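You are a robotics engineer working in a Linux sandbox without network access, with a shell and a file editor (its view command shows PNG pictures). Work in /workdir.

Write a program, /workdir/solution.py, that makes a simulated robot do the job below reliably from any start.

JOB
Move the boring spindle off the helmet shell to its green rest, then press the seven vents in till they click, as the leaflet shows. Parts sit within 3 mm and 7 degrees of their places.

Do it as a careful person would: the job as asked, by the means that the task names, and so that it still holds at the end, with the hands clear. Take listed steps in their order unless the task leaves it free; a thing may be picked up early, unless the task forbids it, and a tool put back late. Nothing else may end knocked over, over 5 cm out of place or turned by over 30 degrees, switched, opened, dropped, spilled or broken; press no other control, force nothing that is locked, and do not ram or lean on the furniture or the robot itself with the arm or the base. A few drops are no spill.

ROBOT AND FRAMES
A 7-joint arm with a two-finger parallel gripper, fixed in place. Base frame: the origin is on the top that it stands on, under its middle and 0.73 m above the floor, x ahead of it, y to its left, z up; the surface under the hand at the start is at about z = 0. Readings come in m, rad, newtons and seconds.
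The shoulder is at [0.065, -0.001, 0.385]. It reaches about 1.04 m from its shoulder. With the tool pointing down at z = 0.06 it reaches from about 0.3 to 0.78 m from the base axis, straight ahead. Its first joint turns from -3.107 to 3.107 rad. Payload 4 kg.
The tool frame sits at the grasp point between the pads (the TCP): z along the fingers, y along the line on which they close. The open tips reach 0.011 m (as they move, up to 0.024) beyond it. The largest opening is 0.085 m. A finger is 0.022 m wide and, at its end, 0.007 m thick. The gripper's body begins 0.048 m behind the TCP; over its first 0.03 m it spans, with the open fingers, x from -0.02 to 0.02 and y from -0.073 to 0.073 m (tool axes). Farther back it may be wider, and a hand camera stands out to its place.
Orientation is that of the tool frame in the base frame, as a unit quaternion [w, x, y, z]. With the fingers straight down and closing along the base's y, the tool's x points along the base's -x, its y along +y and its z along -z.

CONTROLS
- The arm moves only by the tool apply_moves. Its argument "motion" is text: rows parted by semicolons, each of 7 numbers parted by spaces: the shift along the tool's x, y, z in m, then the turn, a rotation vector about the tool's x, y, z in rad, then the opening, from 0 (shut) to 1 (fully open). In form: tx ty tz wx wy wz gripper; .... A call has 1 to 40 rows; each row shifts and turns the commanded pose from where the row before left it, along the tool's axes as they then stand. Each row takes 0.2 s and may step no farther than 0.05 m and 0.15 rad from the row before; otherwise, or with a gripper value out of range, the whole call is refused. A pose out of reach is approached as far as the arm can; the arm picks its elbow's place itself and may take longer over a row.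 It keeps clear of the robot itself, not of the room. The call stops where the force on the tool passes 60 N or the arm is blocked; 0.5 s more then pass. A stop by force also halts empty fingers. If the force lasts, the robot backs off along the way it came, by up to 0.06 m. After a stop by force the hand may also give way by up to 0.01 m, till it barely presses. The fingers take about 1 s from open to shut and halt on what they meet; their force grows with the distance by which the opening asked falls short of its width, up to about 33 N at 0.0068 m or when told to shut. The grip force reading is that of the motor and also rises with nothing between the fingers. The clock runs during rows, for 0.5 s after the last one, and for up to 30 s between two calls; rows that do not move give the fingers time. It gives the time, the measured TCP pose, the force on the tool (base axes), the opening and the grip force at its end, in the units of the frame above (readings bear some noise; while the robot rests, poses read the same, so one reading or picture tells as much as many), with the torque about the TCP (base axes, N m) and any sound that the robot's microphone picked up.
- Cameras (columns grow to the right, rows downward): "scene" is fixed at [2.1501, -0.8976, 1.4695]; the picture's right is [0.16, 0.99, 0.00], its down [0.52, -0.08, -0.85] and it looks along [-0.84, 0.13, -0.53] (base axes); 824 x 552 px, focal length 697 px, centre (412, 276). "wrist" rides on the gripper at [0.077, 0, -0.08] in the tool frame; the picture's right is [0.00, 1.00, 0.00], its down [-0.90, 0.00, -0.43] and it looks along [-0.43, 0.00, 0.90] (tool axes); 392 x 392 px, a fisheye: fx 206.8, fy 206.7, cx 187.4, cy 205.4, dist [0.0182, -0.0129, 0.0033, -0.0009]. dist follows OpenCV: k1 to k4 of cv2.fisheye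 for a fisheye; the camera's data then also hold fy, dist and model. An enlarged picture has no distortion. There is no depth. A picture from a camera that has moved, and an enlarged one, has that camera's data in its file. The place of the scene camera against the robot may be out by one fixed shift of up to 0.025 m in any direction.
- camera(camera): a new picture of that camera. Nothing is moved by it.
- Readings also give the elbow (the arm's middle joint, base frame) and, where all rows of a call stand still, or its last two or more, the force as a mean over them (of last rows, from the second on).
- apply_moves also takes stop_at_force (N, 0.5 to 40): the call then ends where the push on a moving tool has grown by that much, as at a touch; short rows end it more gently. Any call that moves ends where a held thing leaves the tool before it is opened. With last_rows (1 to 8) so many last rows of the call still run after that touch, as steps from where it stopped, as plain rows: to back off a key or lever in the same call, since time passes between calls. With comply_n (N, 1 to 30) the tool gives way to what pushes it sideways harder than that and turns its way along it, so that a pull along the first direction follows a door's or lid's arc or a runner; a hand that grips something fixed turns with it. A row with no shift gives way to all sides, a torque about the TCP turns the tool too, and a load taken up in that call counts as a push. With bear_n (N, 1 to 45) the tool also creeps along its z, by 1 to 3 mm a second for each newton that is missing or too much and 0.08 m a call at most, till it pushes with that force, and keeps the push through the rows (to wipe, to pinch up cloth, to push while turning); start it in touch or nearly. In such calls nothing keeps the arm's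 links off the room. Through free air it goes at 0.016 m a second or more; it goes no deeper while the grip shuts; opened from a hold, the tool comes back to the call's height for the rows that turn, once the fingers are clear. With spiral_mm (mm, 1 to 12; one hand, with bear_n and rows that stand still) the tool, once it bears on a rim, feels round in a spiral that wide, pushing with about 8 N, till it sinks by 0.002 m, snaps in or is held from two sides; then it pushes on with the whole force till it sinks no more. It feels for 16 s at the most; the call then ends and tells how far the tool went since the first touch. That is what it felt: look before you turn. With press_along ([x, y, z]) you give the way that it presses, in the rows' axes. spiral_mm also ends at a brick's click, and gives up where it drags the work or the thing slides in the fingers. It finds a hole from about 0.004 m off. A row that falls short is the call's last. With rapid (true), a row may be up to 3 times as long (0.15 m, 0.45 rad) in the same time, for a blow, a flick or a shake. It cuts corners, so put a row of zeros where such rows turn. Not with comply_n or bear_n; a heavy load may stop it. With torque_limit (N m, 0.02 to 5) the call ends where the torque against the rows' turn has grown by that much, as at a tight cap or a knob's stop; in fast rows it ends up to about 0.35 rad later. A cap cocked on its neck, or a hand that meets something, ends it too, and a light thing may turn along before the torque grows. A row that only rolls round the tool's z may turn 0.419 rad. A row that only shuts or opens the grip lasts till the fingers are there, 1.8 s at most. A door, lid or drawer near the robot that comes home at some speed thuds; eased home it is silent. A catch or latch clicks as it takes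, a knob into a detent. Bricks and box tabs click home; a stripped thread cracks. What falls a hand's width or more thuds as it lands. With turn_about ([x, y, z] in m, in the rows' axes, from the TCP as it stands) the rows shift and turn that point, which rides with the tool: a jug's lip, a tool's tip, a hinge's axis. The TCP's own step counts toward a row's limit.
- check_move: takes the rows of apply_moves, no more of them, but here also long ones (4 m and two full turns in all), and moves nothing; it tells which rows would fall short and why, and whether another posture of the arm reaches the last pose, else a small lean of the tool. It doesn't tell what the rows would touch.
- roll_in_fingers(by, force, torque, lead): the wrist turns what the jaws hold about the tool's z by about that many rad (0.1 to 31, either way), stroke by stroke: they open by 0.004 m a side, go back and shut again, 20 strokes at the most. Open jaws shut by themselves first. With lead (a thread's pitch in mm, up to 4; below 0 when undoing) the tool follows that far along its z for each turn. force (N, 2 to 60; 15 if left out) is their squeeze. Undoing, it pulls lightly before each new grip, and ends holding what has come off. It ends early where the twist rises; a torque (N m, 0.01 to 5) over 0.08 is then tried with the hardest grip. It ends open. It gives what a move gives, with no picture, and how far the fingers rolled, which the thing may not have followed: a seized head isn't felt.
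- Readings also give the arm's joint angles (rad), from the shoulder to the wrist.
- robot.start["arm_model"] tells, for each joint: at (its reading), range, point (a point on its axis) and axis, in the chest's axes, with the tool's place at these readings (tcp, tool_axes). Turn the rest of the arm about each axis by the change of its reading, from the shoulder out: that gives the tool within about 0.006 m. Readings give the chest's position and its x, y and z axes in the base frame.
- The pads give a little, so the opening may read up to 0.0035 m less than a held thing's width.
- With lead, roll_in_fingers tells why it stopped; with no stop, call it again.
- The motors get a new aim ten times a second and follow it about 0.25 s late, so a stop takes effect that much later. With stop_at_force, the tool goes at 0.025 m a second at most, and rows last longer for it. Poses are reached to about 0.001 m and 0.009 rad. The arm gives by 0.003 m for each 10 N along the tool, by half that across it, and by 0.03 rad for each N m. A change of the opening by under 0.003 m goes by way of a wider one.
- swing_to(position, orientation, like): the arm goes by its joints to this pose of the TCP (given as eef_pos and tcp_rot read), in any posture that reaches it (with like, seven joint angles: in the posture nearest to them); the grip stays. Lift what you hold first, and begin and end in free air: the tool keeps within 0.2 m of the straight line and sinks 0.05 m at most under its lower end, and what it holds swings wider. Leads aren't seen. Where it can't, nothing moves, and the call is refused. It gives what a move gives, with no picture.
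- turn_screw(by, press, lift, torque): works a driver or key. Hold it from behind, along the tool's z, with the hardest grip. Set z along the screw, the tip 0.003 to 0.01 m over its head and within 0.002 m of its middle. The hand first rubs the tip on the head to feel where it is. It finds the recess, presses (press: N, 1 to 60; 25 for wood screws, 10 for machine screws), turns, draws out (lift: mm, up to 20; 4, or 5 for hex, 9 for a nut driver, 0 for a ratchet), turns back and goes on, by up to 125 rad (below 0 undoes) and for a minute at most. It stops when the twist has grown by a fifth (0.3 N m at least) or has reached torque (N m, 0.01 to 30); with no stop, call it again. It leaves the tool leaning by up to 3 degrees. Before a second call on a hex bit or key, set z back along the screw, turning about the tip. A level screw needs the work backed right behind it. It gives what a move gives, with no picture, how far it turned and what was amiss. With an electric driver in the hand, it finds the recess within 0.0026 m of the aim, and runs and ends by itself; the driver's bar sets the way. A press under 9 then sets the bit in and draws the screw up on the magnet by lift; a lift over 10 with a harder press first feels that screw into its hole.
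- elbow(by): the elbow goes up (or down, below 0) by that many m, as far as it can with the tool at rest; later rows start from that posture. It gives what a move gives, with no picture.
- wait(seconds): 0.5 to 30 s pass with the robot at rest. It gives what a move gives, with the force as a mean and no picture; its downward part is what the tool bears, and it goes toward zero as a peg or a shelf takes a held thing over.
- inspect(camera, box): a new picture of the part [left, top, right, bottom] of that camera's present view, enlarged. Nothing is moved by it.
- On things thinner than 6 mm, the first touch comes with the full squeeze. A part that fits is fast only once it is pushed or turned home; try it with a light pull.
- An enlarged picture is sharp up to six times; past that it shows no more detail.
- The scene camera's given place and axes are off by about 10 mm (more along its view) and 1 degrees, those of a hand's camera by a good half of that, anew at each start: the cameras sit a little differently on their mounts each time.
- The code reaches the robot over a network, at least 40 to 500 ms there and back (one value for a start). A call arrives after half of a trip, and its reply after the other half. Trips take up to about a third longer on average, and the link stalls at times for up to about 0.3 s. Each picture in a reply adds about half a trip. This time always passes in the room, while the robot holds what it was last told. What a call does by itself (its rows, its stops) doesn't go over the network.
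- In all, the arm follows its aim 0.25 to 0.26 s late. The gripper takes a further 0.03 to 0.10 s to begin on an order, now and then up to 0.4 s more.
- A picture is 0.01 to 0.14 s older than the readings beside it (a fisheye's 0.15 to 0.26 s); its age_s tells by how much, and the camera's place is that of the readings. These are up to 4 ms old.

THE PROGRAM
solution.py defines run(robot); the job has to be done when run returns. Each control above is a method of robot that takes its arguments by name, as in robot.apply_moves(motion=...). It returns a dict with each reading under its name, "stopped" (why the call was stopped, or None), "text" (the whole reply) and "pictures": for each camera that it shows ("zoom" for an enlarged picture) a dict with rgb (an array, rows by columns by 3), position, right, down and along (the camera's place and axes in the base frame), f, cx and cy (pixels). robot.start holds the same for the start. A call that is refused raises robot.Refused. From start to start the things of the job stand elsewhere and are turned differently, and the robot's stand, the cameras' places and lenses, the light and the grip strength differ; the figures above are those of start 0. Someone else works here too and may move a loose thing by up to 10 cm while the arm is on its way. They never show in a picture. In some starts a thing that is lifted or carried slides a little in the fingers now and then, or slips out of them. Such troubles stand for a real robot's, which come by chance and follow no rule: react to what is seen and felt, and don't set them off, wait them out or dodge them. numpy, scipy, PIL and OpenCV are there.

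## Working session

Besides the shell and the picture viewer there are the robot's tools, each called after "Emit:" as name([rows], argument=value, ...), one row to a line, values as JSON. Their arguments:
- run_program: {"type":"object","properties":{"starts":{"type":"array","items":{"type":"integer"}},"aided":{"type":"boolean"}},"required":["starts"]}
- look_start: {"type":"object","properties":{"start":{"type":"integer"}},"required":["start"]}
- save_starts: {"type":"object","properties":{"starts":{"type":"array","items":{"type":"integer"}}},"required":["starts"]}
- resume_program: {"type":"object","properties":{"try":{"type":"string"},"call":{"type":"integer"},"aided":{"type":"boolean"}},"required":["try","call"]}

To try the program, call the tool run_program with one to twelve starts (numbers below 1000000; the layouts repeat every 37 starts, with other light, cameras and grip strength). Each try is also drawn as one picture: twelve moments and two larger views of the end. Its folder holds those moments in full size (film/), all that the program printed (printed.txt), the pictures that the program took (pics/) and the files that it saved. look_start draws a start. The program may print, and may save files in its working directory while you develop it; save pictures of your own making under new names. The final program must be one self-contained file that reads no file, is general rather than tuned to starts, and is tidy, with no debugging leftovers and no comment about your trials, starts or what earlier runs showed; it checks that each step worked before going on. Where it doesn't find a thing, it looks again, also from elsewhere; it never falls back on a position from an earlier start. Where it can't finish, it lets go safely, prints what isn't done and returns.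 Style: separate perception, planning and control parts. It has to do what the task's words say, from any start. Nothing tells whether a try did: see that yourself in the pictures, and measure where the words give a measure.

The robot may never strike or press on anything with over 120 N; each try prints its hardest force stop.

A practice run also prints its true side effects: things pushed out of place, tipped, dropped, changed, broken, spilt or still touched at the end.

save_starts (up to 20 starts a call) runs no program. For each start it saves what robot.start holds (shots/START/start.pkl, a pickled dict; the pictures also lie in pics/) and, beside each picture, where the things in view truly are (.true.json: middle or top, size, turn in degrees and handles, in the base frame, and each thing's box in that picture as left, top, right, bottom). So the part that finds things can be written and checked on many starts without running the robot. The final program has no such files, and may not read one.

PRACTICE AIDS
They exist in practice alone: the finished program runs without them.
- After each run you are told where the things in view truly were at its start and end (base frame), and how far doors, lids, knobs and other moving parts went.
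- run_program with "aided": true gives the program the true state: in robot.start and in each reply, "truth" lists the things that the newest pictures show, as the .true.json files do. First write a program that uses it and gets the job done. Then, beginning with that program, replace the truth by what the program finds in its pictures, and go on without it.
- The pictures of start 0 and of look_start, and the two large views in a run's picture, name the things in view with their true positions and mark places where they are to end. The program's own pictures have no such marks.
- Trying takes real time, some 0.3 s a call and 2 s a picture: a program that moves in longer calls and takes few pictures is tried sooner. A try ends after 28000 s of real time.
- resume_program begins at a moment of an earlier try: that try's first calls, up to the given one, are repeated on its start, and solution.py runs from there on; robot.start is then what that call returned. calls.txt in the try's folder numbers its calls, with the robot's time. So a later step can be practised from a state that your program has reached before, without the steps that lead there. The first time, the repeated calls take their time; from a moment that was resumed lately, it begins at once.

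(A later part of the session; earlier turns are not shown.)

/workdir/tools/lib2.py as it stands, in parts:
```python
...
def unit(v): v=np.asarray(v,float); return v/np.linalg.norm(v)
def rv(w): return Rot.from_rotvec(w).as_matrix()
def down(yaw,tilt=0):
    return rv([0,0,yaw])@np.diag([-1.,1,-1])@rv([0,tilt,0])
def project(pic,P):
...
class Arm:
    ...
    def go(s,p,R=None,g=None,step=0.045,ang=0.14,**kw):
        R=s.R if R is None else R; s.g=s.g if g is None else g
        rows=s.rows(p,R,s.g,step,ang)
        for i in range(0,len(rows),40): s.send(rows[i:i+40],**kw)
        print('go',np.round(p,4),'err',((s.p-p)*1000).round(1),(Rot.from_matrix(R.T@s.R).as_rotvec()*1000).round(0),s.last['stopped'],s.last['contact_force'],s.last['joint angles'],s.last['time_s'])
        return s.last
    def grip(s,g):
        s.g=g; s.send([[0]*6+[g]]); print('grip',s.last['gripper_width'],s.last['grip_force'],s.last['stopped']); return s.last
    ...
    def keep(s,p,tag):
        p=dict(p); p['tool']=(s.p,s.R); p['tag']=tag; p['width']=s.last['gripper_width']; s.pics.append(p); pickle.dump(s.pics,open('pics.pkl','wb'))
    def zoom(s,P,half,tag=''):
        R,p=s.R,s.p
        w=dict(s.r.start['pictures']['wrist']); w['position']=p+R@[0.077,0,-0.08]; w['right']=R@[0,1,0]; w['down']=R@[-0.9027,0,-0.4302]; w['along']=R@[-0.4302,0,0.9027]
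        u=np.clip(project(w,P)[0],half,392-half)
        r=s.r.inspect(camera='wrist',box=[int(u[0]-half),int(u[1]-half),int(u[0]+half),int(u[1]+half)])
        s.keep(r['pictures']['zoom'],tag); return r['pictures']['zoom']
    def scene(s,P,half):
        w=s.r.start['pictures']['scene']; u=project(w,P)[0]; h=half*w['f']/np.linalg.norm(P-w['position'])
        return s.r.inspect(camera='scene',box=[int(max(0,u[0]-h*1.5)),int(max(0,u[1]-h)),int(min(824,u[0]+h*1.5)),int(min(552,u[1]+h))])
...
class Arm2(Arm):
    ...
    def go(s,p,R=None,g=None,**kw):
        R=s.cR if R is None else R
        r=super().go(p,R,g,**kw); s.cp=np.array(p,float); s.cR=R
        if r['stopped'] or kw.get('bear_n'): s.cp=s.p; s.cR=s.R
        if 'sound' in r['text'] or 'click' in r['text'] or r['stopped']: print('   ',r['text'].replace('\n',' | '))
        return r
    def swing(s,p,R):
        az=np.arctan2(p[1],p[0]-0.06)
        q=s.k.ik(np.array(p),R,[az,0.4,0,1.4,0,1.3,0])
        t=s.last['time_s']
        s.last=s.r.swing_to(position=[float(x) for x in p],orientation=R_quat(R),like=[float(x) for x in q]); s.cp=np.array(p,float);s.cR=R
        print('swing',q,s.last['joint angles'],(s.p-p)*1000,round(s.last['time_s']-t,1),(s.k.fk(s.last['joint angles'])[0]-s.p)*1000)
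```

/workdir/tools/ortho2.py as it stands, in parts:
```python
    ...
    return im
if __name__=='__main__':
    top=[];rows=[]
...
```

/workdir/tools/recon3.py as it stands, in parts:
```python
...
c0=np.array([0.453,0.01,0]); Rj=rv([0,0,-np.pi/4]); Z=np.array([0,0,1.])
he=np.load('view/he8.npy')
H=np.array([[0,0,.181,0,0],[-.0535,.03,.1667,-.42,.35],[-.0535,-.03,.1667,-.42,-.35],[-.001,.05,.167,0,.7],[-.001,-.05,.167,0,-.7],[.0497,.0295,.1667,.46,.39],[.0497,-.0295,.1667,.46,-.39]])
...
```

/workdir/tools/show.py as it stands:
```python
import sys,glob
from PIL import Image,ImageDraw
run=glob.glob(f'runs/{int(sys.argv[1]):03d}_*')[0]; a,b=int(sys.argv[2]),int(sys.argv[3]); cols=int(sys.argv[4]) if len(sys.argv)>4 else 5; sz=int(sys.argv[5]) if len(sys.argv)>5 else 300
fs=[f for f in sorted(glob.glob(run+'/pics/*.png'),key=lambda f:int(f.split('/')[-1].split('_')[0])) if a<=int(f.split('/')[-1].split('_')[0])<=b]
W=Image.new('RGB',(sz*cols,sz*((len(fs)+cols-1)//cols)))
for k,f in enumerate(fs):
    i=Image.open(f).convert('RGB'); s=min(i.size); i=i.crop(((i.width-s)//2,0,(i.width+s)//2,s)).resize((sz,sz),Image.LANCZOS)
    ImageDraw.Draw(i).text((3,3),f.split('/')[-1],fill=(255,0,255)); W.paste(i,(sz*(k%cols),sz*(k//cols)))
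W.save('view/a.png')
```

View /workdir/view/a.png

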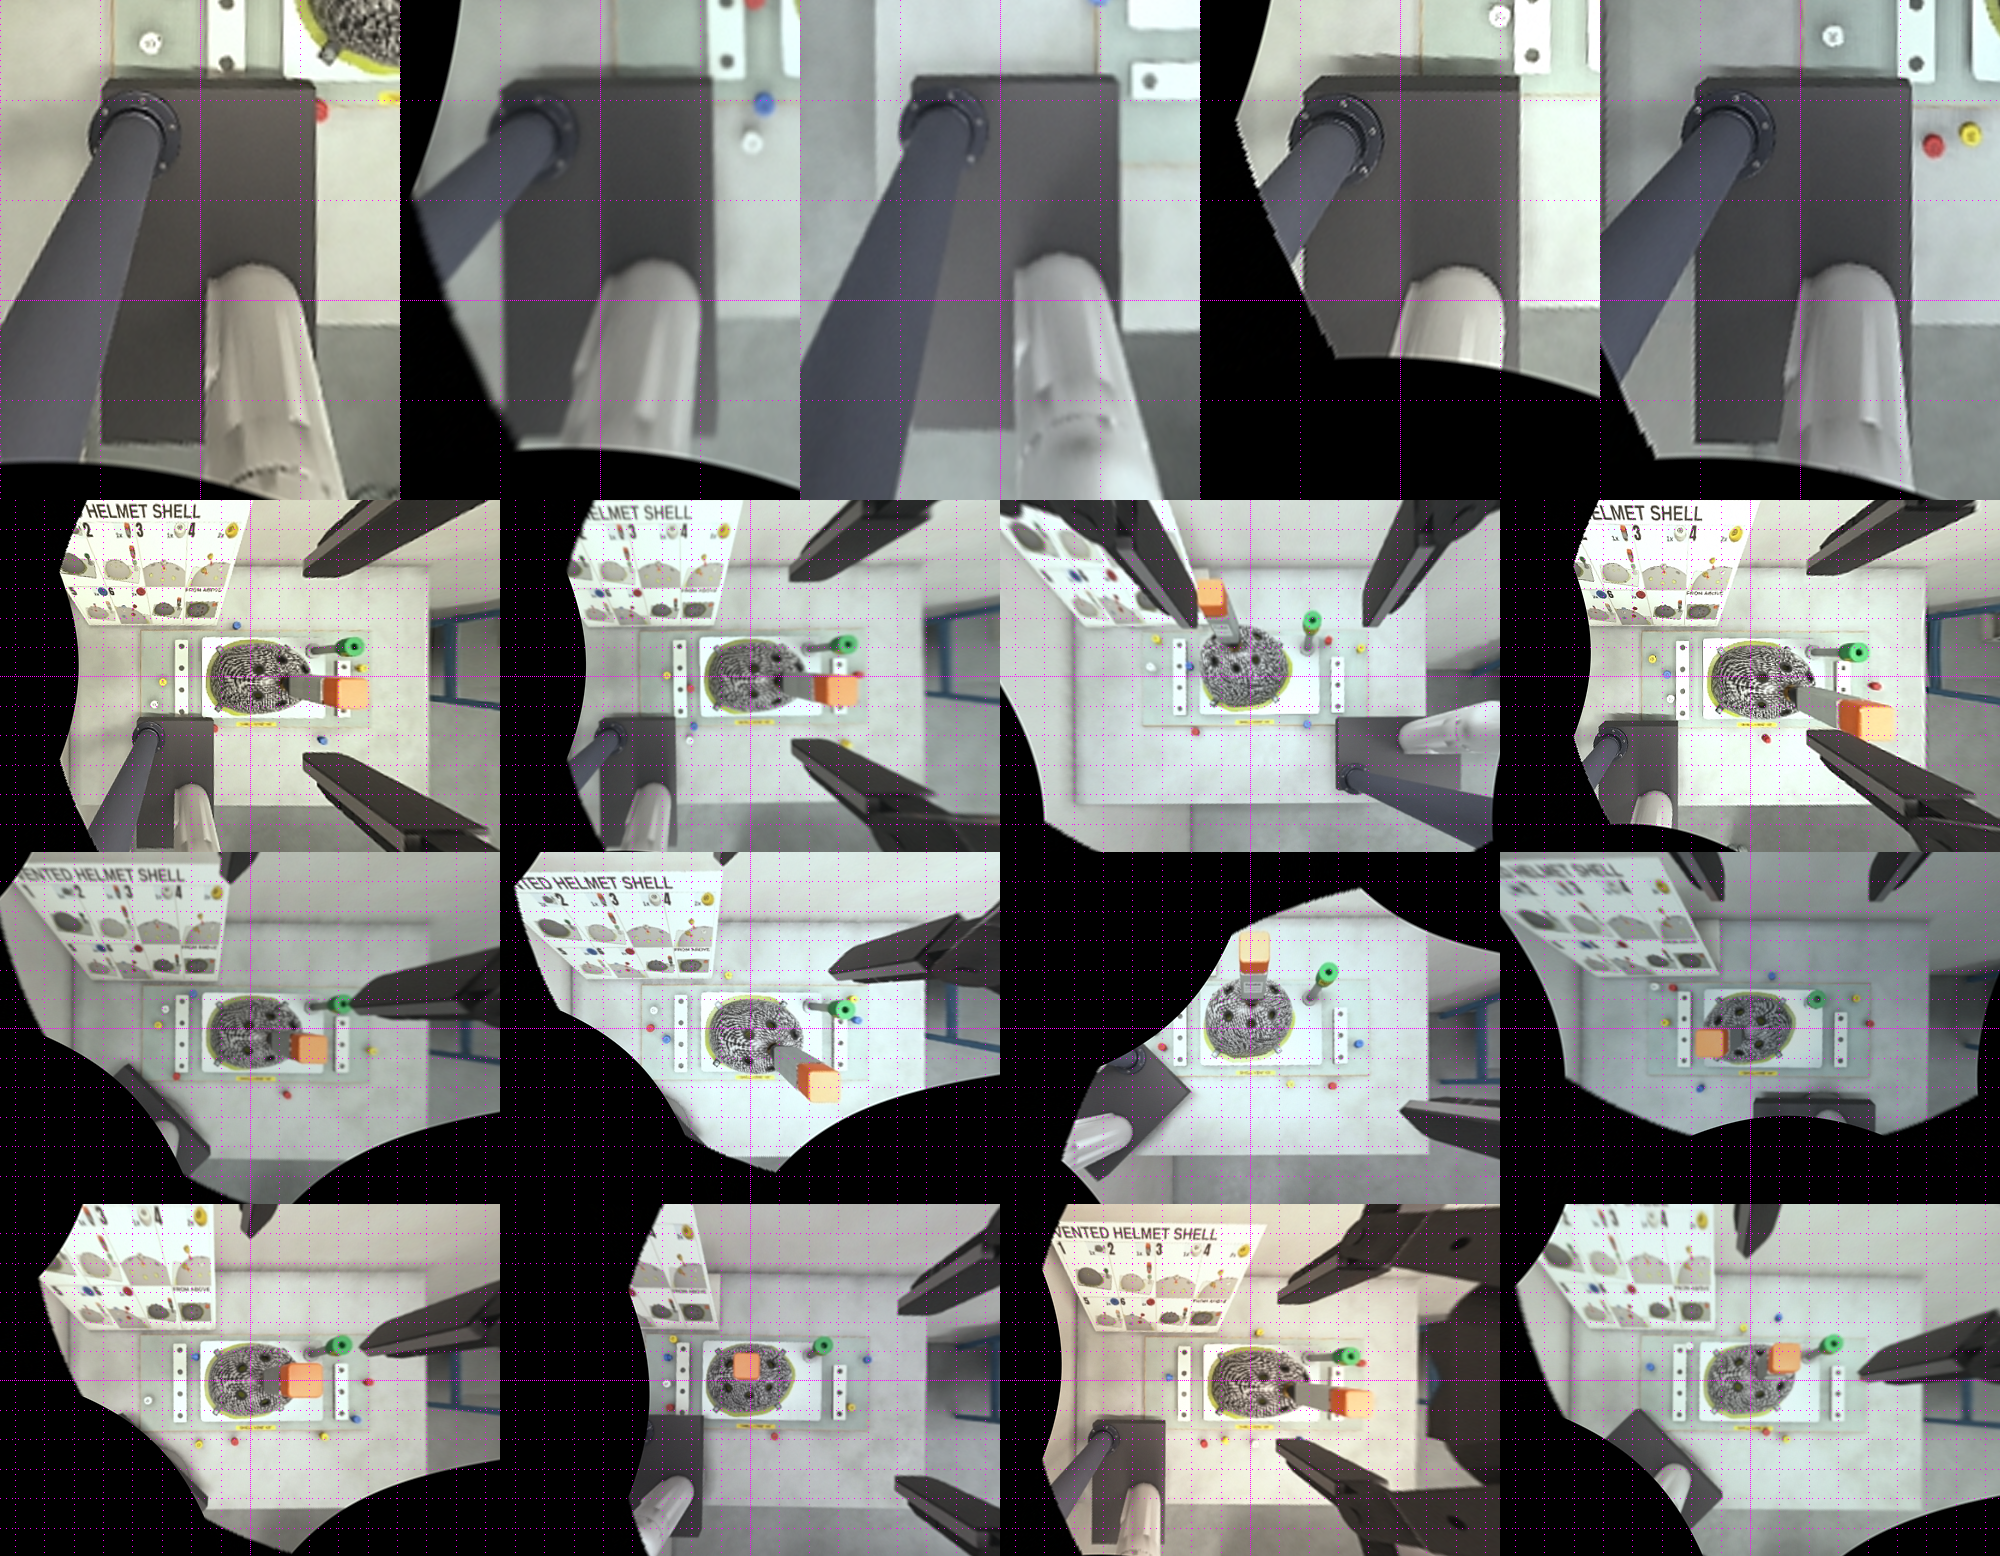

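```bash
cd /workdir; cat tools/lib2.py > solution.py; cat >> solution.py <<'E'
import time
def run(robot):
    t0=time.time()
    a=Arm2(robot)
    sc=robot.start['pictures']['scene']
    p=np.array([0.5,0.0,0.42]); v=unit(sc['position']-p)
    a.swing(p,down(np.pi))
    y=v; z=unit(np.array([0,0,-1.])-v*(v@[0,0,-1.])); R=np.c_[np.cross(y,z),y,z]
    if R[0,0]<0 and 0: R=R@np.diag([-1,-1,1])
    a.go(p,R,g=0.28); a.grip(0.28); r=a.scene(p-z*0.09,0.14); a.keep(r['pictures']['zoom'],'side'); r=a.scene(p,0.04); a.keep(r['pictures']['zoom'],'side')
    a.go(p,R@rv([0,0,np.pi/2]),g=0.45); r=a.scene(p-z*0.09,0.14); a.keep(r['pictures']['zoom'],'front')
    print('real',time.time()-t0,a.last['time_s'])
    a.swing(np.array([0.55,-0.02,0.25]),down(np.pi)); a.grip(0.28)
    for tilt in (0,-15,-30,-40,15,30,45,55,62):
        R=down(np.pi,0)@rv([0,-np.radians(tilt),0])
        print('tilt',tilt,'x up',R[2,0])
        a.go([0.55,-0.02,0.07],R); a.go([0.55,-0.02,0.04])
        a.go([0.55,-0.02,0.0],stop_at_force=3,step=0.001); print('   TOUCH',tilt,a.p,a.last['contact_force'],a.last['ft_torque'],a.last['gripper_width'])
        if tilt in(-40,62): a.scene(a.p+[0,0,0.05],0.12)
        a.go(a.p+[0,0,0.05])
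    print('real',time.time()-t0,a.last['time_s'])
    a.go([0.55,-0.02,0.07],down(np.pi))
    for g in (0,0.5,1):
        a.grip(g);a.go([0.55,-0.02,0.035]);a.go([0.55,-0.02,0.0],stop_at_force=3,step=0.001); print('   TOUCH g',g,a.p,a.last['contact_force'],a.last['ft_torque'],a.last['gripper_width']); a.go(a.p+[0,0,0.03])
    a.grip(0.5)
    for t in robot.start['truth']:
        if 'vent' in t['name'] and t['tilt']>30:
            p=np.array(t['centre']); 
            for tilt in ((-30,) if p[0]<0.3 else (0,40)):
                R=down(np.pi+0.3,0)@rv([0,-np.radians(tilt),0])
                a.go([max(a.p[0],0.4),a.p[1],0.15]);a.go([max(p[0],0.4),0.05,0.15],R);a.go(p-R[:,2]*0.08,R); robot.wait(seconds=0.5); a.zoom(p,33,t['name'])
    print('real',time.time()-t0,a.last['time_s'])
E
```

```text
(no output)
```

Emit:
run_program(starts=[3], aided=true)

```text
start 3: the program ran to its end; ended at 161 s after 86 calls; force stops 0; side effects: none; picture: runs/009_start3/film.png
truly, at the start (base frame, m): boring spindle middle [0.264, 0.327, 0.242], turned 0.0 degrees; red vent middle [0.237, 0.126, 0.012], turned 166.0 degrees; blue vent middle [0.451, 0.092, 0.011], turned 23.0 degrees; yellow vent middle [0.24, 0.526, 0.011], turned 172.0 degrees; yellow vent middle [0.537, 0.46, 0.021], turned 92.0 degrees; blue vent middle [0.071, 0.322, 0.021], turned 107.0 degrees; red vent middle [0.559, 0.117, 0.011], turned -18.0 degrees; white vent middle [-0.024, 0.467, 0.021], turned 59.0 degrees; helmet shell jig middle [0.298, 0.328, 0.095], turned 0.0 degrees
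truly, at the end (base frame, m): boring spindle middle [0.264, 0.327, 0.242], turned 0.0 degrees; red vent middle [0.237, 0.126, 0.012], turned 166.0 degrees; blue vent middle [0.451, 0.092, 0.011], turned 23.0 degrees; yellow vent middle [0.24, 0.526, 0.011], turned 172.0 degrees; red vent middle [0.559, 0.117, 0.011], turned -18.0 degrees; shell vent kit board middle [0.28, 0.323, 0.011], turned 0.0 degrees; helmet shell jig middle [0.298, 0.328, 0.095], turned 0.0 degrees
, -0.014, 1.981, 0.044, 0.01, 0.009] 126.1
   TOUCH g 1 [ 0.5536 -0.0202  0.0532] [0.1, 0.4, 0.0] [0.01, -0.01, -0.02] 0.0853
go [ 0.5536 -0.0202  0.0832] err [-17.4   1.1  52.5] [ -4. 273.  -2.] None [-1.1, 0.1, 0.2] [-0.07, 0.66, -0.028, 2.035, 0.042, 0.175, 0.01] 127.3
grip 0.0428 0.1 None
go [ 0.5362 -0.0193  0.15  ] err [-34.5   0.7  47.3] [ -4. 273.  -2.] None [1.0, -0.4, -0.5] [-0.087, 0.469, -0.045, 2.107, 0.037, 0.293, 0.016] 129.8
go [0.4  0.05 0.15] err [ 42.  -37.9  29.3] [-96. -13. 136.] None [0.0, -0.2, -0.5] [-0.307, 0.504, -0.374, 2.531, -0.302, -0.391, 0.473] 132.3
go [0.1988 0.1142 0.0813] err [ 242.2 -102.    97.7] [-96. -13. 136.] None [-0.3, 0.7, 0.1] [-0.354, 0.515, -0.436, 2.532, -0.38, -0.407, 0.552] 133.3
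go [0.441  0.0122 0.15  ] err [ 222.6 -133.4   96.6] [-94. -19. 137.] None [1.1, 0.8, 0.3] [-0.4, 0.623, -0.155, 1.691, -0.283, 0.377, 0.674] 136.8
go [0.451 0.05  0.15 ] err [ 228.9 -138.6   95.7] [-14. -14. 164.] None [0.4, -0.8, 0.8] [-0.082, 0.894, 0.126, 0.979, -0.082, 1.281, 0.321] 138.5
go [0.451 0.092 0.091] err [ 236.9 -145.5   92.1] [-16. -15. 164.] None [0.8, 0.0, 1.3] [-0.024, 0.969, 0.122, 1.031, -0.087, 1.155, 0.265] 139.6
go [ 0.6879 -0.0535  0.15  ] err [ 83.  -69.6  57.4] [-16. -13. 166.] None [0.0, 0.2, -0.4] [-0.162, 1.37, 0.154, 0.04, -0.133, 1.737, 0.307] 143.0
go [0.451 0.05  0.15 ] err [ 99.1 -33.4  62.2] [ 90.  -7. 139.] None [0.5, -1.0, 1.1] [0.119, 1.183, 0.173, 0.696, -0.058, 1.965, 0.131] 145.1
go [0.5001 0.1072 0.0723] err [ 87.6 -57.5  87.5] [ 80.  26. 136.] None [0.1, -0.2, 0.6] [0.089, 1.391, -0.155, 0.377, 0.176, 2.049, -0.009] 148.2
go [0.5877 0.0497 0.15  ] err [ 2.9 -4.1 14.2] [ 83.  38. 131.] None [-0.3, -0.1, 0.5] [0.105, 1.375, 0.0, 0.379, 0.042, 2.046, 0.04] 150.9
go [0.559 0.05  0.15 ] err [ 3.9  0.7 13.3] [-22.  37. 156.] None [1.3, 0.0, -1.2] [0.086, 0.721, -0.037, 1.665, 0.065, 0.717, -0.016] 153.0
go [0.559 0.117 0.091] err [17.6 -0.7 11.7] [-25.  35. 156.] None [0.5, -0.3, 0.9] [0.225, 0.869, -0.012, 1.593, 0.058, 0.646, -0.136] 154.0
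go [0.5766 0.1163 0.15  ] err [12.6 -3.1 12.8] [-22.  37. 156.] None [0.0, -0.2, -0.3] [0.208, 0.784, -0.023, 1.524, 0.052, 0.798, -0.115] 156.4
go [0.559 0.05  0.15 ] err [ 4.4  2.9 13.9] [ 82.  42. 132.] None [0.3, -1.2, 0.2] [0.119, 1.25, -0.005, 0.672, 0.037, 1.873, 0.017] 158.2
go [0.6081 0.1322 0.0723] err [-15.9 -41.8  51.6] [ 80.  44. 133.] None [0.2, 0.7, 0.3] [0.168, 1.471, -0.005, 0.281, 0.009, 2.044, -0.028] 159.7
real 180.1329801082611 159.7
```

```bash
cd /workdir; grep -E 'TOUCH|real|^tilt' runs/009_start3/printed.txt; python3 - <<'E'
import sys; sys.path.insert(0,'tools')
from lib2 import *
from PIL import Image
pics=pickle.load(open('runs/009_start3/pics.pkl','rb'))
out=[]
for p,ax,res,x0,x1,z0,z1 in ((pics[0],0,0.0004,-0.08,0.13,-0.25,0.05),(pics[1],0,0.0001,-0.0275,0.0275,-0.035,0.04),(pics[2],1,0.0004,-0.1,0.1,-0.25,0.05)):
    t,R=p['tool']; X,Zz=np.meshgrid(np.arange(x0,x1,res),np.arange(z0,z1,res))
    P=t+X.reshape(-1,1)*R[:,ax]+Zz.reshape(-1,1)*R[:,2]
    u=project(p,P).astype(np.float32).reshape(*X.shape,2)
    im=cv2.remap(np.clip(255*(p['rgb']/255.)**0.6,0,255).astype(np.uint8),u[...,0],u[...,1],cv2.INTER_CUBIC)[:750]
    st=0.02 if res>2e-4 else 0.01
    for x in np.arange(np.ceil(x0/st)*st,x1-1e-4,st): im[::(2 if abs(x)<1e-6 else 6),int(round((x-x0)/res))]=(255,0,255)
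    for z in np.arange(np.ceil(z0/st)*st,z1-1e-4,st): im[int(round((z-z0)/res)),::(2 if abs(z)<1e-6 else 6)]=(255,0,255)
    out.append(im)
Image.fromarray(np.hstack(out)).save('view/b.png')
E
python3 tools/show.py 9 10 500 4 392
```

```text
real 19.81712770462036 14.7
tilt 0 x up 0.0
   TOUCH 0 [ 0.5492 -0.0205  0.024 ] [-0.3, 0.8, -0.4] [0.03, -0.04, 0.01] 0.0235
tilt -15 x up 0.25881904510252074
   TOUCH -15 [ 0.5503 -0.0196  0.0258] [-0.6, 0.5, 0.8] [-0.02, 0.02, 0.01] 0.0235
tilt -30 x up 0.49999999999999994
   TOUCH -30 [ 0.5501 -0.0204  0.0264] [0.5, -0.1, 0.8] [0.0, 0.03, -0.02] 0.0235
tilt -40 x up 0.6427876096865394
   TOUCH -40 [ 0.5515 -0.0196  0.0255] [-0.1, 0.3, 0.6] [0.01, 0.0, -0.01] 0.0235
tilt 15 x up -0.25881904510252074
   TOUCH 15 [ 0.5503 -0.0202  0.026 ] [-0.4, 0.0, 0.0] [0.02, 0.03, -0.01] 0.0235
tilt 30 x up -0.49999999999999994
   TOUCH 30 [ 0.5496 -0.0205  0.0263] [-0.4, 0.3, 0.8] [-0.01, 0.02, -0.03] 0.0235
tilt 45 x up -0.7071067811865476
   TOUCH 45 [ 0.5494 -0.0196  0.0247] [-0.7, 0.0, 1.5] [0.02, -0.01, 0.01] 0.0235
tilt 55 x up -0.8191520442889918
   TOUCH 55 [ 0.5496 -0.0204  0.0373] [1.1, 0.9, -0.4] [-0.01, 0.0, 0.02] 0.0235
tilt 62 x up -0.8829475928589269
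   TOUCH 62 [ 0.5533 -0.0194  0.0532] [0.5, -0.4, -1.1] [-0.01, 0.0, 0.01] 0.0235
real 101.5022611618042 91.2
   TOUCH g 0 [ 0.5537 -0.0204  0.0524] [0.5, -0.2, 0.5] [-0.03, 0.0, 0.03] 0.0
   TOUCH g 0.5 [ 0.5537 -0.0209  0.0534] [0.2, 0.0, -0.3] [0.0, 0.01, -0.02] 0.0426
   TOUCH g 1 [ 0.5536 -0.0202  0.0532] [0.1, 0.4, 0.0] [0.01, -0.01, -0.02] 0.0853
real 180.1329801082611 159.7
```

View /workdir/view/b.png

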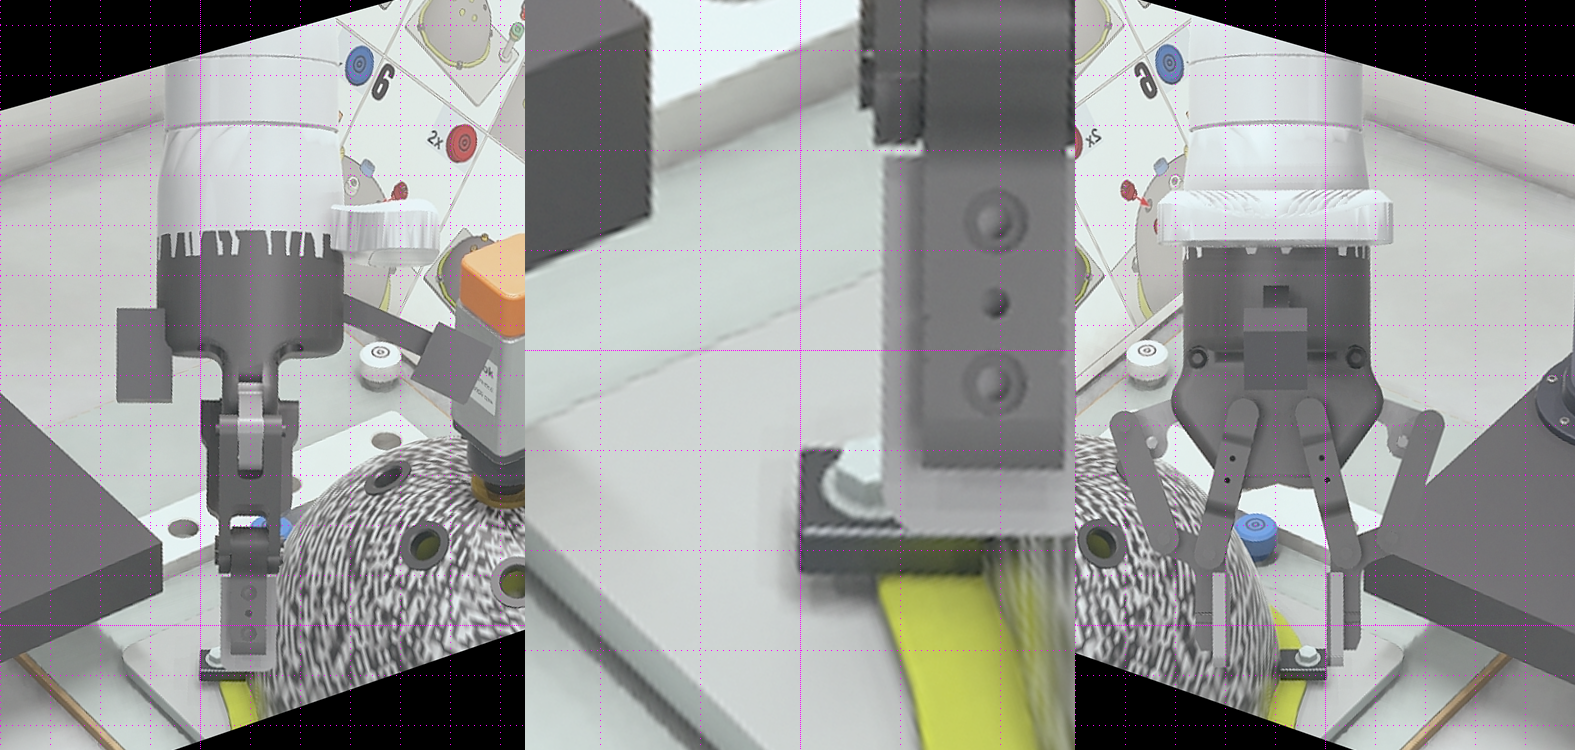

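View /workdir/view/a.png

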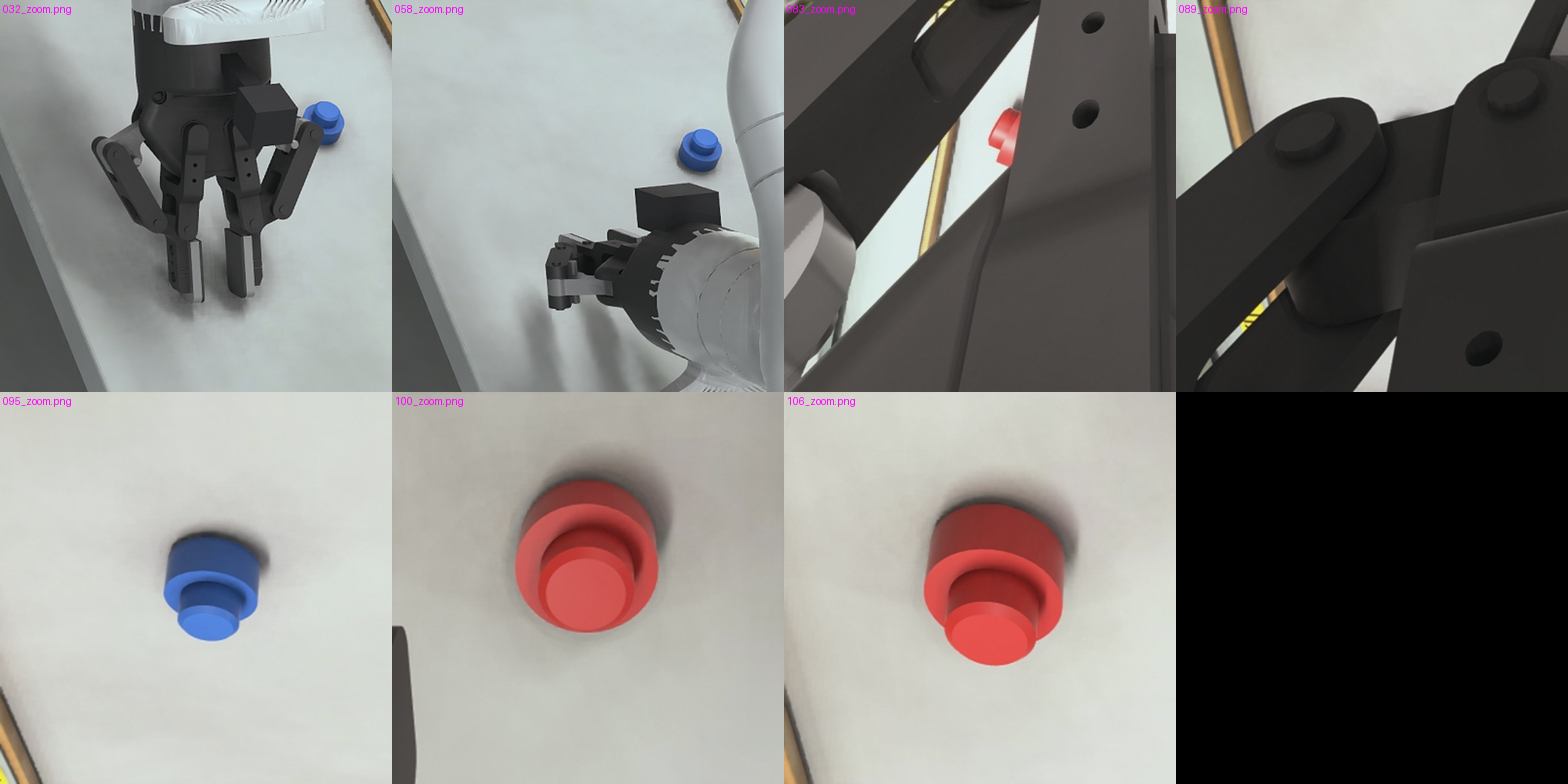

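```bash
cd /workdir; mkdir -p src; cat > src/00_head.py <<'E'
"""Vented helmet shell: park the boring spindle on its rest, then press the seven vents in.

Sections: geometry and part drawings, perception, planning, control, the job.
Lengths are in m and angles in rad; coordinates are the base frame's unless named otherwise.
"""
from dataclasses import dataclass, replace

import cv2
import numpy as np
from scipy.ndimage import map_coordinates, maximum_filter
from scipy.optimize import least_squares
from scipy.sparse.csgraph import dijkstra
from scipy.spatial.transform import Rotation

# ======================================================================================
# Geometry and part drawings
# ======================================================================================

EX, EY, UP = np.eye(3)


def norm(v):
    return np.linalg.norm(v, axis=-1)


def unit(v):
    v = np.asarray(v, float)
    return v / np.maximum(norm(v), 1e-12)[..., None]


def dot(a, b):
    return (a * b).sum(-1)


def angle(a, b):
    return np.arccos(np.clip(dot(unit(a), unit(b)), -1, 1))


def turn(vector):
    """Rotation matrices of rotation vectors."""
    return Rotation.from_rotvec(vector).as_matrix()


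def turn_about(axis, angles):
    return turn(np.multiply.outer(angles, axis))


def turn_onto(a, b):
    """The least rotation that takes direction a onto direction b."""
    axis = np.cross(a, b)
    return turn((unit(axis) if norm(axis) > 1e-9 else across(a)[0]) * angle(a, b))


def across(axis):
    """Two unit vectors square to the axis and to each other; the first one is level."""
    first = unit(np.cross(UP, axis)) if norm(axis[:2]) > 1e-6 else EY
    return first, np.cross(axis, first)


def spokes(axis, count):
    a, b = across(axis)
    t = np.linspace(0, 2 * np.pi, count, endpoint=False)[:, None]
    return np.cos(t) * a + np.sin(t) * b


def grid(*axes):
    return np.stack(np.meshgrid(*axes, indexing="ij"), -1).reshape(-1, len(axes))


@dataclass
class Frame:
    """A place and three axes (the columns of R)."""
    p: np.ndarray
    R: np.ndarray

    def out(self, local):
        return self.p + np.asarray(local) @ self.R.T

    def local(self, points):
        return (points - self.p) @ self.R

    def shifted(self, by):
        return Frame(self.p + by, self.R)


def level_frame(x, y, yaw):
    return Frame(np.array([x, y, 0.0]), turn(UP * yaw))


@dataclass
class Vent:
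    """A vent: the middle of its head, and its axis from the stem to the head."""
    centre: np.ndarray
    axis: np.ndarray
    colour: str = ""
    score: float = 0.0

    def within(self, frame):
        return replace(self, centre=frame.local(self.centre), axis=self.axis @ frame.R)

    def out_of(self, frame):
        return replace(self, centre=frame.out(self.centre), axis=frame.R @ self.axis)

    def middle_height(self):
        """How high the head's middle stands over the vent's lowest point."""
        up = self.axis[2]
        return max(r * np.sqrt(max(0.0, 1 - up * up)) - h * up for r, h in VENT_PROFILE)


# The vent's outline as (radius, height over the middle of the head), from stem to top.
VENT_PROFILE = [(0.0065, -0.016), (0.008, -0.014), (0.008, -0.006), (0.012, -0.006),
                (0.012, 0.004), (0.0105, 0.006)]
VENT_TARGET_RINGS = (0.0022, 0.0043, 0.0055)
HEAD_RADIUS, HEAD_HALF, STEM_RADIUS, STEM_LENGTH = 0.012, 0.006, 0.008, 0.010
E
cat > src/10_cam.py <<'E'


# ======================================================================================
# Perception
# ======================================================================================

class Picture:
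    """An image with its camera. `mount` is the camera's error: a shift and a turn."""

    def __init__(self, data, mount=np.zeros(6)):
        self.data = data
        self.rgb = np.asarray(data["rgb"], np.float32)
        axes = Rotation.from_matrix(np.c_[data["right"], data["down"], data["along"]])
        self.given = Frame(np.array(data["position"], float), axes.as_matrix())
        self.camera = Frame(self.given.out(mount[:3]), self.given.R @ turn(mount[3:]))
        self.focal = np.array([data["f"], data.get("fy", data["f"])])
        self.middle = np.array([data["cx"], data["cy"]]) - 0.5
        self.fisheye = data.get("model") == "fisheye"

    def _stretch(self, theta):
        return np.polyval(np.r_[self.data["dist"][::-1], 1], theta ** 2)

    def project(self, points):
        v = self.camera.local(points)
        if not self.fisheye:
            return v[..., :2] / np.maximum(v[..., 2:], 1e-6) * self.focal + self.middle
        theta = np.arctan2(norm(v[..., :2]), v[..., 2])
        return unit(v[..., :2]) * (theta * self._stretch(theta))[..., None] * self.focal + self.middle

    def rays(self, pixels):
        xy = (np.asarray(pixels, float) - self.middle) / self.focal
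        if not self.fisheye:
            return unit(np.concatenate([xy, np.ones_like(xy[..., :1])], -1)) @ self.camera.R.T
        theta = norm(xy)
        for _ in range(6):
            theta = norm(xy) / self._stretch(theta)
        theta = theta[..., None]
        return np.concatenate([unit(xy) * np.sin(theta), np.cos(theta)], -1) @ self.camera.R.T

    def on_plane(self, pixels, height):
        rays = self.rays(pixels)
        return self.camera.p + rays * (height - self.camera.p[2]) / rays[..., 2:]

    def shows(self, points, border=4):
        pixels = self.project(points)
        inside = np.all((pixels > border) & (pixels < np.array(self.rgb.shape[1::-1]) - border), -1)
        return inside & (angle(points - self.camera.p, self.camera.R[:, 2]) < 1.02)

    def colours(self, points):
        """The colours seen at an (n, m, 3) array of points."""
        pixels = self.project(points).astype(np.float32)
        return cv2.remap(self.rgb, pixels, None, cv2.INTER_LINEAR, borderMode=cv2.BORDER_REPLICATE)

    def patch(self, point, step, half):
        """A pinhole picture aimed at the point, with `step` m to a pixel there."""
        along = unit(point - self.camera.p)
        right = unit(np.cross(self.camera.R[:, 1], along))
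        down = np.cross(along, right)
        distance = norm(point - self.camera.p)
        fine = max(1, int(round(step * self.focal[0] / distance)))
        size = 2 * int(half / step)
        offsets = (np.arange(size * fine) + 0.5 - size * fine / 2) * step / fine
        rgb = self.colours(point + offsets[None, :, None] * right + offsets[:, None, None] * down)
        return Picture(dict(rgb=cv2.resize(rgb, (size, size), interpolation=cv2.INTER_AREA),
                            position=self.camera.p, right=right, down=down, along=along,
                            f=distance / step, cx=size / 2, cy=size / 2))


def sample(image, pixels):
    return map_coordinates(image, [pixels[..., 1], pixels[..., 0]], order=1, mode="nearest")
E
cat > src/12_vent.py <<'E'


def hidden_by_cylinder(points, eye, radius, low, high):
    """Whether a cylinder on the z axis lies between the points and the eye."""
    ray = eye - points
    rise = np.where(np.abs(ray[:, 2]) < 1e-9, 1e-9, ray[:, 2])
    t0, t1 = np.sort([(low - points[:, 2]) / rise, (high - points[:, 2]) / rise], axis=0)
    t0 = np.maximum(t0, 0)
    t = np.clip(-dot(points[:, :2], ray[:, :2]) / (dot(ray[:, :2], ray[:, :2]) + 1e-12), t0, t1)
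    return (t1 > t0) & (norm(points[:, :2] + ray[:, :2] * t[:, None]) < radius)


def vent_outline():
    """Points on the vent's circular edges in its own frame: their tangents, the normals of
    the two faces that meet there, and how clearly each edge shows."""
    profile = np.array([(0, VENT_PROFILE[0][1])] + VENT_PROFILE + [(0, HEAD_HALF)])
    faces = unit(np.diff(profile, axis=0))[:, ::-1] * [1, -1]
    edges = [(*corner, faces[i], faces[i + 1], 1.0) for i, corner in enumerate(VENT_PROFILE)]
    edges[2] = (*VENT_PROFILE[2], faces[3], faces[3], 0.3)
    edges += [(r, HEAD_HALF, faces[-1], faces[-1], 1.0) for r in VENT_TARGET_RINGS]
    parts = []
    for r, h, face_a, face_b, weight in edges:
        out = spokes(UP, int(r * 5000))
        parts.append((out * r + UP * h, np.cross(UP, out), out * face_a[0] + UP * face_a[1],
                      out * face_b[0] + UP * face_b[1], np.full(len(out), weight)))
    return [np.concatenate(column) for column in zip(*parts)]


VENT_OUTLINE = vent_outline()


def vent_edges(vent, eye):
    """Points, tangents and weights of the edges of a vent that are seen from the eye."""
    frame = Frame(vent.centre, np.c_[(*across(vent.axis), vent.axis)])
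    eye = frame.local(eye)
    points, tangents, face_a, face_b, weights = VENT_OUTLINE
    sight = unit(eye - points)
    seen = np.maximum(dot(sight, face_a), dot(sight, face_b)) > 0.03
    points, tangents, weights = points[seen], tangents[seen], weights[seen]
    for (radius, low), (_, high) in (VENT_PROFILE[1:3], VENT_PROFILE[3:5]):
        if norm(eye[:2]) > 2 * radius:
            graze = np.arccos(radius / norm(eye[:2]))
            for bearing in np.arctan2(eye[1], eye[0]) + np.array([graze, -graze]):
                side = grid([radius * np.cos(bearing)], [radius * np.sin(bearing)],
                            np.linspace(low, high, 10)[1:-1])
                points, tangents = np.r_[points, side], np.r_[tangents, np.tile(UP, (8, 1))]
                weights = np.r_[weights, np.ones(8)]
    on_stem = norm(points[:, :2]) < STEM_RADIUS + 1e-4
    on_stem &= points[:, 2] < 0
    seen = ~(on_stem & hidden_by_cylinder(points, eye, HEAD_RADIUS, -HEAD_HALF + 1e-4, 0.005))
    seen &= ~hidden_by_cylinder(points, eye, STEM_RADIUS - 2e-4, -0.0145, -HEAD_HALF)
    return frame.out(points[seen]), tangents[seen] @ frame.R.T, weights[seen]


class EdgeMap:
    """The strength and direction of the colour edges of a patch."""

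    def __init__(self, patch, blur, spread):
        self.patch = patch
        image = cv2.GaussianBlur(np.log(patch.rgb + 30), (0, 0), blur)
        gx, gy = (cv2.Sobel(image, cv2.CV_32F, *order, scale=0.125) for order in ((1, 0), (0, 1)))
        tensor = np.dstack([dot(gx, gx) - dot(gy, gy), 2 * dot(gx, gy), dot(gx, gx) + dot(gy, gy)])
        self.tensor = cv2.GaussianBlur(tensor, (0, 0), 0.5)
        floor = max(0.02 ** 2, 4 * np.median(self.tensor[..., 2]))
        self.direction = cv2.GaussianBlur(self.tensor[..., :2] / (self.tensor[..., 2:] + floor),
                                          (0, 0), spread)

    def outline(self, vent):
        """The vent's edges in the patch: points, pixels, normals, doubled normals, weights."""
        points, tangents, weights = vent_edges(vent, self.patch.camera.p)
        pixels = self.patch.project(points)
        along = self.patch.project(points + tangents * 1e-4) - pixels
        normals = unit(along)[:, ::-1] * [1, -1]
        doubled = np.c_[normals[:, 0] ** 2 - normals[:, 1] ** 2, 2 * normals[:, 0] * normals[:, 1]]
        weights = weights * norm(along)
        return points, pixels, normals, doubled, weights / weights.sum()

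    def score(self, vent):
        """From 0 (chance) to 1: how well the picture's edges follow the vent's."""
        _, pixels, _, doubled, weights = self.outline(vent)
        return float(sum(weights @ (sample(self.direction[..., k], pixels) * doubled[:, k])
                         for k in (0, 1)))

    def slide(self, vent, reach):
        """The vent shifted across the view, by `reach` at most, to where it fits best."""
        _, pixels, _, doubled, weights = self.outline(vent)
        camera = self.patch.camera
        step = camera.local(vent.centre)[2] / self.patch.focal[0]
        n = int(reach / step)
        corner = np.round(pixels).astype(int)
        padded = cv2.copyMakeBorder(self.direction, *[n + 16] * 4, cv2.BORDER_CONSTANT)
        low, high = corner.min(0), corner.max(0)
        template = np.zeros((*(high - low + 1)[::-1], 2), np.float32)
        np.add.at(template, tuple((corner - low).T[::-1]), doubled * weights[:, None])
        window = padded[low[1] + 16:high[1] + 17 + 2 * n, low[0] + 16:high[0] + 17 + 2 * n]
        _, score, _, best = cv2.minMaxLoc(cv2.matchTemplate(window, template, cv2.TM_CCORR))
        shift = camera.R[:, :2] @ (np.array(best) - n) * step
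        return replace(vent, centre=vent.centre + shift, score=score)

    def settle(self, vent, reaches, freedom):
        """Draw the vent's edges onto the nearest ones of the picture. The columns of
        `freedom` are the ways (shift, then turn) in which it may move."""
        for reach in reaches:
            points, pixels, normals, doubled, weights = self.outline(vent)
            offsets = np.linspace(-reach, reach, 21)
            line = pixels[:, None] + normals[:, None] * offsets[:, None]
            strength = sum(sample(self.tensor[..., k], line) * doubled[:, k, None] for k in (0, 1))
            strength = np.sqrt(np.maximum(strength, 0))
            peaks = (strength[:, 1:-1] >= strength[:, :-2]) & (strength[:, 1:-1] > strength[:, 2:])
            merit = peaks * np.sqrt(strength[:, 1:-1]) * np.exp(-(offsets[1:-1] / reach) ** 2)
            best, rows = merit.argmax(1) + 1, np.arange(len(pixels))
            before, top, after = (strength[rows, best + k] for k in (-1, 0, 1))
            miss = offsets[best] + 0.05 * reach * (after - before) / (2 * top - before - after + 1e-9)
            weights = weights * peaks[rows, best - 1] * top ** 2 / (top ** 2 + 0.015 ** 2)
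            moves = [way[:3] + np.cross(way[3:], points - vent.centre) for way in freedom.T]
            slopes = np.array([dot(self.patch.project(points + move * 1e-3) - pixels, normals)
                               for move in moves]).T * 1e3
            change = np.zeros(freedom.shape[1])
            for _ in range(4):
                trust = weights / (1 + ((miss - slopes @ change) / (0.3 * reach)) ** 2)
                normal = slopes.T @ (slopes * trust[:, None]) + 0.002 * np.eye(len(change))
                change = np.linalg.solve(normal, slopes.T @ (miss * trust))
            change = freedom @ change
            vent = replace(vent, centre=vent.centre + change[:3], axis=turn(change[3:]) @ vent.axis)
        return replace(vent, score=self.score(vent))


FREE = np.diag([0.001] * 3 + [0.1] * 3)


def fit_vent(picture, guesses, reach, freedom=FREE):
    """The vent that fits the picture best, from guesses that are within `reach` of it."""
    point = np.mean([guess.centre for guess in guesses], axis=0)
    coarse = EdgeMap(picture.patch(point, 0.0005, reach + 0.026), 0.8, 0.9)
    found = sorted((coarse.slide(guess, reach) for guess in guesses), key=lambda v: -v.score)
    rivals = []
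    for vent in found:
        if len(rivals) < 6 and all(angle(vent.axis, other.axis) > 0.3 for other in rivals):
            rivals.append(vent)
    step = max(0.00015, 0.7 * norm(point - picture.camera.p) / picture.focal[0])
    step = min(step, 0.0004)
    fits = []
    for vent in rivals:
        fine = EdgeMap(picture.patch(vent.centre, step, 0.025), 1.0, 0.6)
        fits.append(fine.settle(vent, np.array([1.2, 1.0, 0.8, 0.6, 0.5, 0.4]) * 1e-3 / step, freedom))
    best = max(fits, key=lambda v: v.score)
    return replace(best, colour=vent_colour(picture, best))


def vent_colour(picture, vent):
    sight = unit(vent.centre - picture.camera.p)
    disc = vent.centre + spokes(sight, 16) * np.array([0.002, 0.004, 0.006, 0.007])[:, None, None]
    rgb = np.median(picture.colours(disc).reshape(-1, 3), axis=0)
    hue, saturation, _ = cv2.cvtColor(rgb[None, None] / 255, cv2.COLOR_RGB2HSV)[0, 0]
    if saturation < 0.33:
        return "white"
    for name, (middle, width) in VENT_HUES.items():
        if abs((hue - middle + 180) % 360 - 180) < width:
            return name
    return ""


VENT_HUES = {"red": (0, 20), "yellow": (50, 20), "blue": (220, 30)}
E
cat > tools/tvent.py <<'E'
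import sys,pickle,time,json,glob
exec(''.join(open(f).read() for f in sorted(glob.glob('src/[01]*.py'))))
np.set_printoptions(precision=4,suppress=True,linewidth=160)
from PIL import Image
def sphere(n):
    k=np.arange(n)+0.5; z=1-2*k/n; t=k*np.pi*(3-5**.5); return np.c_[np.sqrt(1-z*z)*np.cos(t),np.sqrt(1-z*z)*np.sin(t),z]
def draw(pic,v):
    pa=pic.patch(v.centre,0.0001,0.02); im=np.clip(pa.rgb*(200/np.percentile(pa.rgb,98)),0,255).astype(np.uint8)
    for u in pa.project(vent_edges(v,pa.camera.p)[0]): cv2.circle(im,(int(round(u[0])),int(round(u[1]))),1,(0,255,0),-1)
    return im
if __name__=='__main__':
    he=np.load('view/he8.npy'); out=[]
    cases=[]
    P=pickle.load(open('runs/008_start8/pics.pkl','rb'))
    for p in P:
        t,R=p['tool']; c={'pre':np.array([.307,.262,.026]),'at':np.array([.307,.262,.026]),'after':np.array([.453,.01,.188])}.get(p['tag'],t+R@[0,0,0.0195])
        cases.append((Picture(p,he),c,(t,R),p['tag']))
    def ld(f):
        d=json.load(open(f+'.json')); d={k:np.array(v) if isinstance(v,list) else v for k,v in d.items()}; d['rgb']=np.array(Image.open(f+'.png').convert('RGB')); return Picture(d)
    for f,c in (('runs/005_start3/pics/014_zoom',[.237,.126,.012]),('runs/005_start3/pics/019_zoom',[.451,.092,.006]),('runs/009_start3/pics/095_zoom',[.451,.092,.006]),('runs/009_start3/pics/100_zoom',[.559,.117,.006]),('runs/009_start3/pics/106_zoom',[.559,.117,.006])):
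        cases.append((ld(f),np.array(c),None,f[-8:]))
    fits=[]
    for pic,c,tool,tag in cases:
        t0=time.time(); v=fit_vent(pic,[Vent(c,a) for a in sphere(300)],0.012)
        print(tag,v,round(time.time()-t0,2),v.within(Frame(*tool)).centre if tool else '')
        out.append(draw(pic,v)); fits.append((pic,v))
    while len(out)%5: out.append(out[0]*0)
    Image.fromarray(np.vstack([np.hstack(out[i:i+5]) for i in range(0,len(out),5)])).save('view/a.png')
    pickle.dump([(p.data,p.camera.p,p.camera.R,v.centre,v.axis) for p,v in fits],open('view/fits.pkl','wb'))
E
python3 tools/tvent.py
```

```text
pre Vent(centre=array([0.306 , 0.2608, 0.027 ]), axis=array([-0.0109, -0.0144,  0.9998]), colour='white', score=0.7821800524704838) 4.21 [-0.0019  0.0005  0.068 ]
at Vent(centre=array([0.306 , 0.2613, 0.0276]), axis=array([-0.0235, -0.0223,  0.9995]), colour='white', score=0.7302971435696183) 3.61 [-0.0019 -0.0006  0.0172]
closed Vent(centre=array([0.3065, 0.2613, 0.0275]), axis=array([-0.0365, -0.0281,  0.9989]), colour='white', score=0.7691883116107723) 3.7 [-0.0009 -0.0002  0.0172]
held Vent(centre=array([0.3054, 0.2613, 0.3284]), axis=array([-0.0082, -0.0113,  0.9999]), colour='white', score=0.7518236748501518) 4.46 [-0.0015 -0.0002  0.0178]
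over Vent(centre=array([0.4521, 0.0102, 0.2067]), axis=array([-0.0307,  0.0114,  0.9995]), colour='white', score=0.6206825260493545) 4.31 [-0.0006  0.0001  0.0167]
in Vent(centre=array([0.4527, 0.0092, 0.1982]), axis=array([-0.0323,  0.0051,  0.9995]), colour='white', score=0.5899345403307903) 3.51 [-0.0005  0.0003  0.0172]
in Vent(centre=array([0.4529, 0.0091, 0.1941]), axis=array([-0.0367,  0.01  ,  0.9993]), colour='white', score=0.6050828693349674) 4.59 [-0.0004  0.0004  0.0166]
in Vent(centre=array([0.4526, 0.0092, 0.1901]), axis=array([-0.0244,  0.0101,  0.9997]), colour='white', score=0.5923104333733014) 4.21 [-0.0006  0.0003  0.0166]
after Vent(centre=array([0.4528, 0.0093, 0.1902]), axis=array([-0.0175,  0.006 ,  0.9998]), colour='white', score=0.6119953502358497) 4.05 [0.0006 0.0019 0.0561]
014_zoom Vent(centre=array([0.2338, 0.1198, 0.0104]), axis=array([-0.2701, -0.9595,  0.0797]), colour='red', score=0.6457422703379384) 4.27 
019_zoom Vent(centre=array([ 0.4517,  0.0901, -0.0004]), axis=array([ 0.0094,  0.0054, -0.9999]), colour='blue', score=0.846311271965469) 4.31 
095_zoom Vent(centre=array([ 0.4441,  0.0925, -0.0029]), axis=array([ 0.052 , -0.0102, -0.9986]), colour='blue', score=0.7533021528483128) 4.54 
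100_zoom Vent(centre=array([ 0.5596,  0.1187, -0.0005]), axis=array([-0.0003, -0.0021, -1.    ]), colour='red', score=0.861171339104396) 4.68 
106_zoom Vent(centre=array([ 0.5548,  0.1177, -0.0008]), axis=array([-0.024 , -0.0103, -0.9997]), colour='red', score=0.7531828261275493) 4.67 
```

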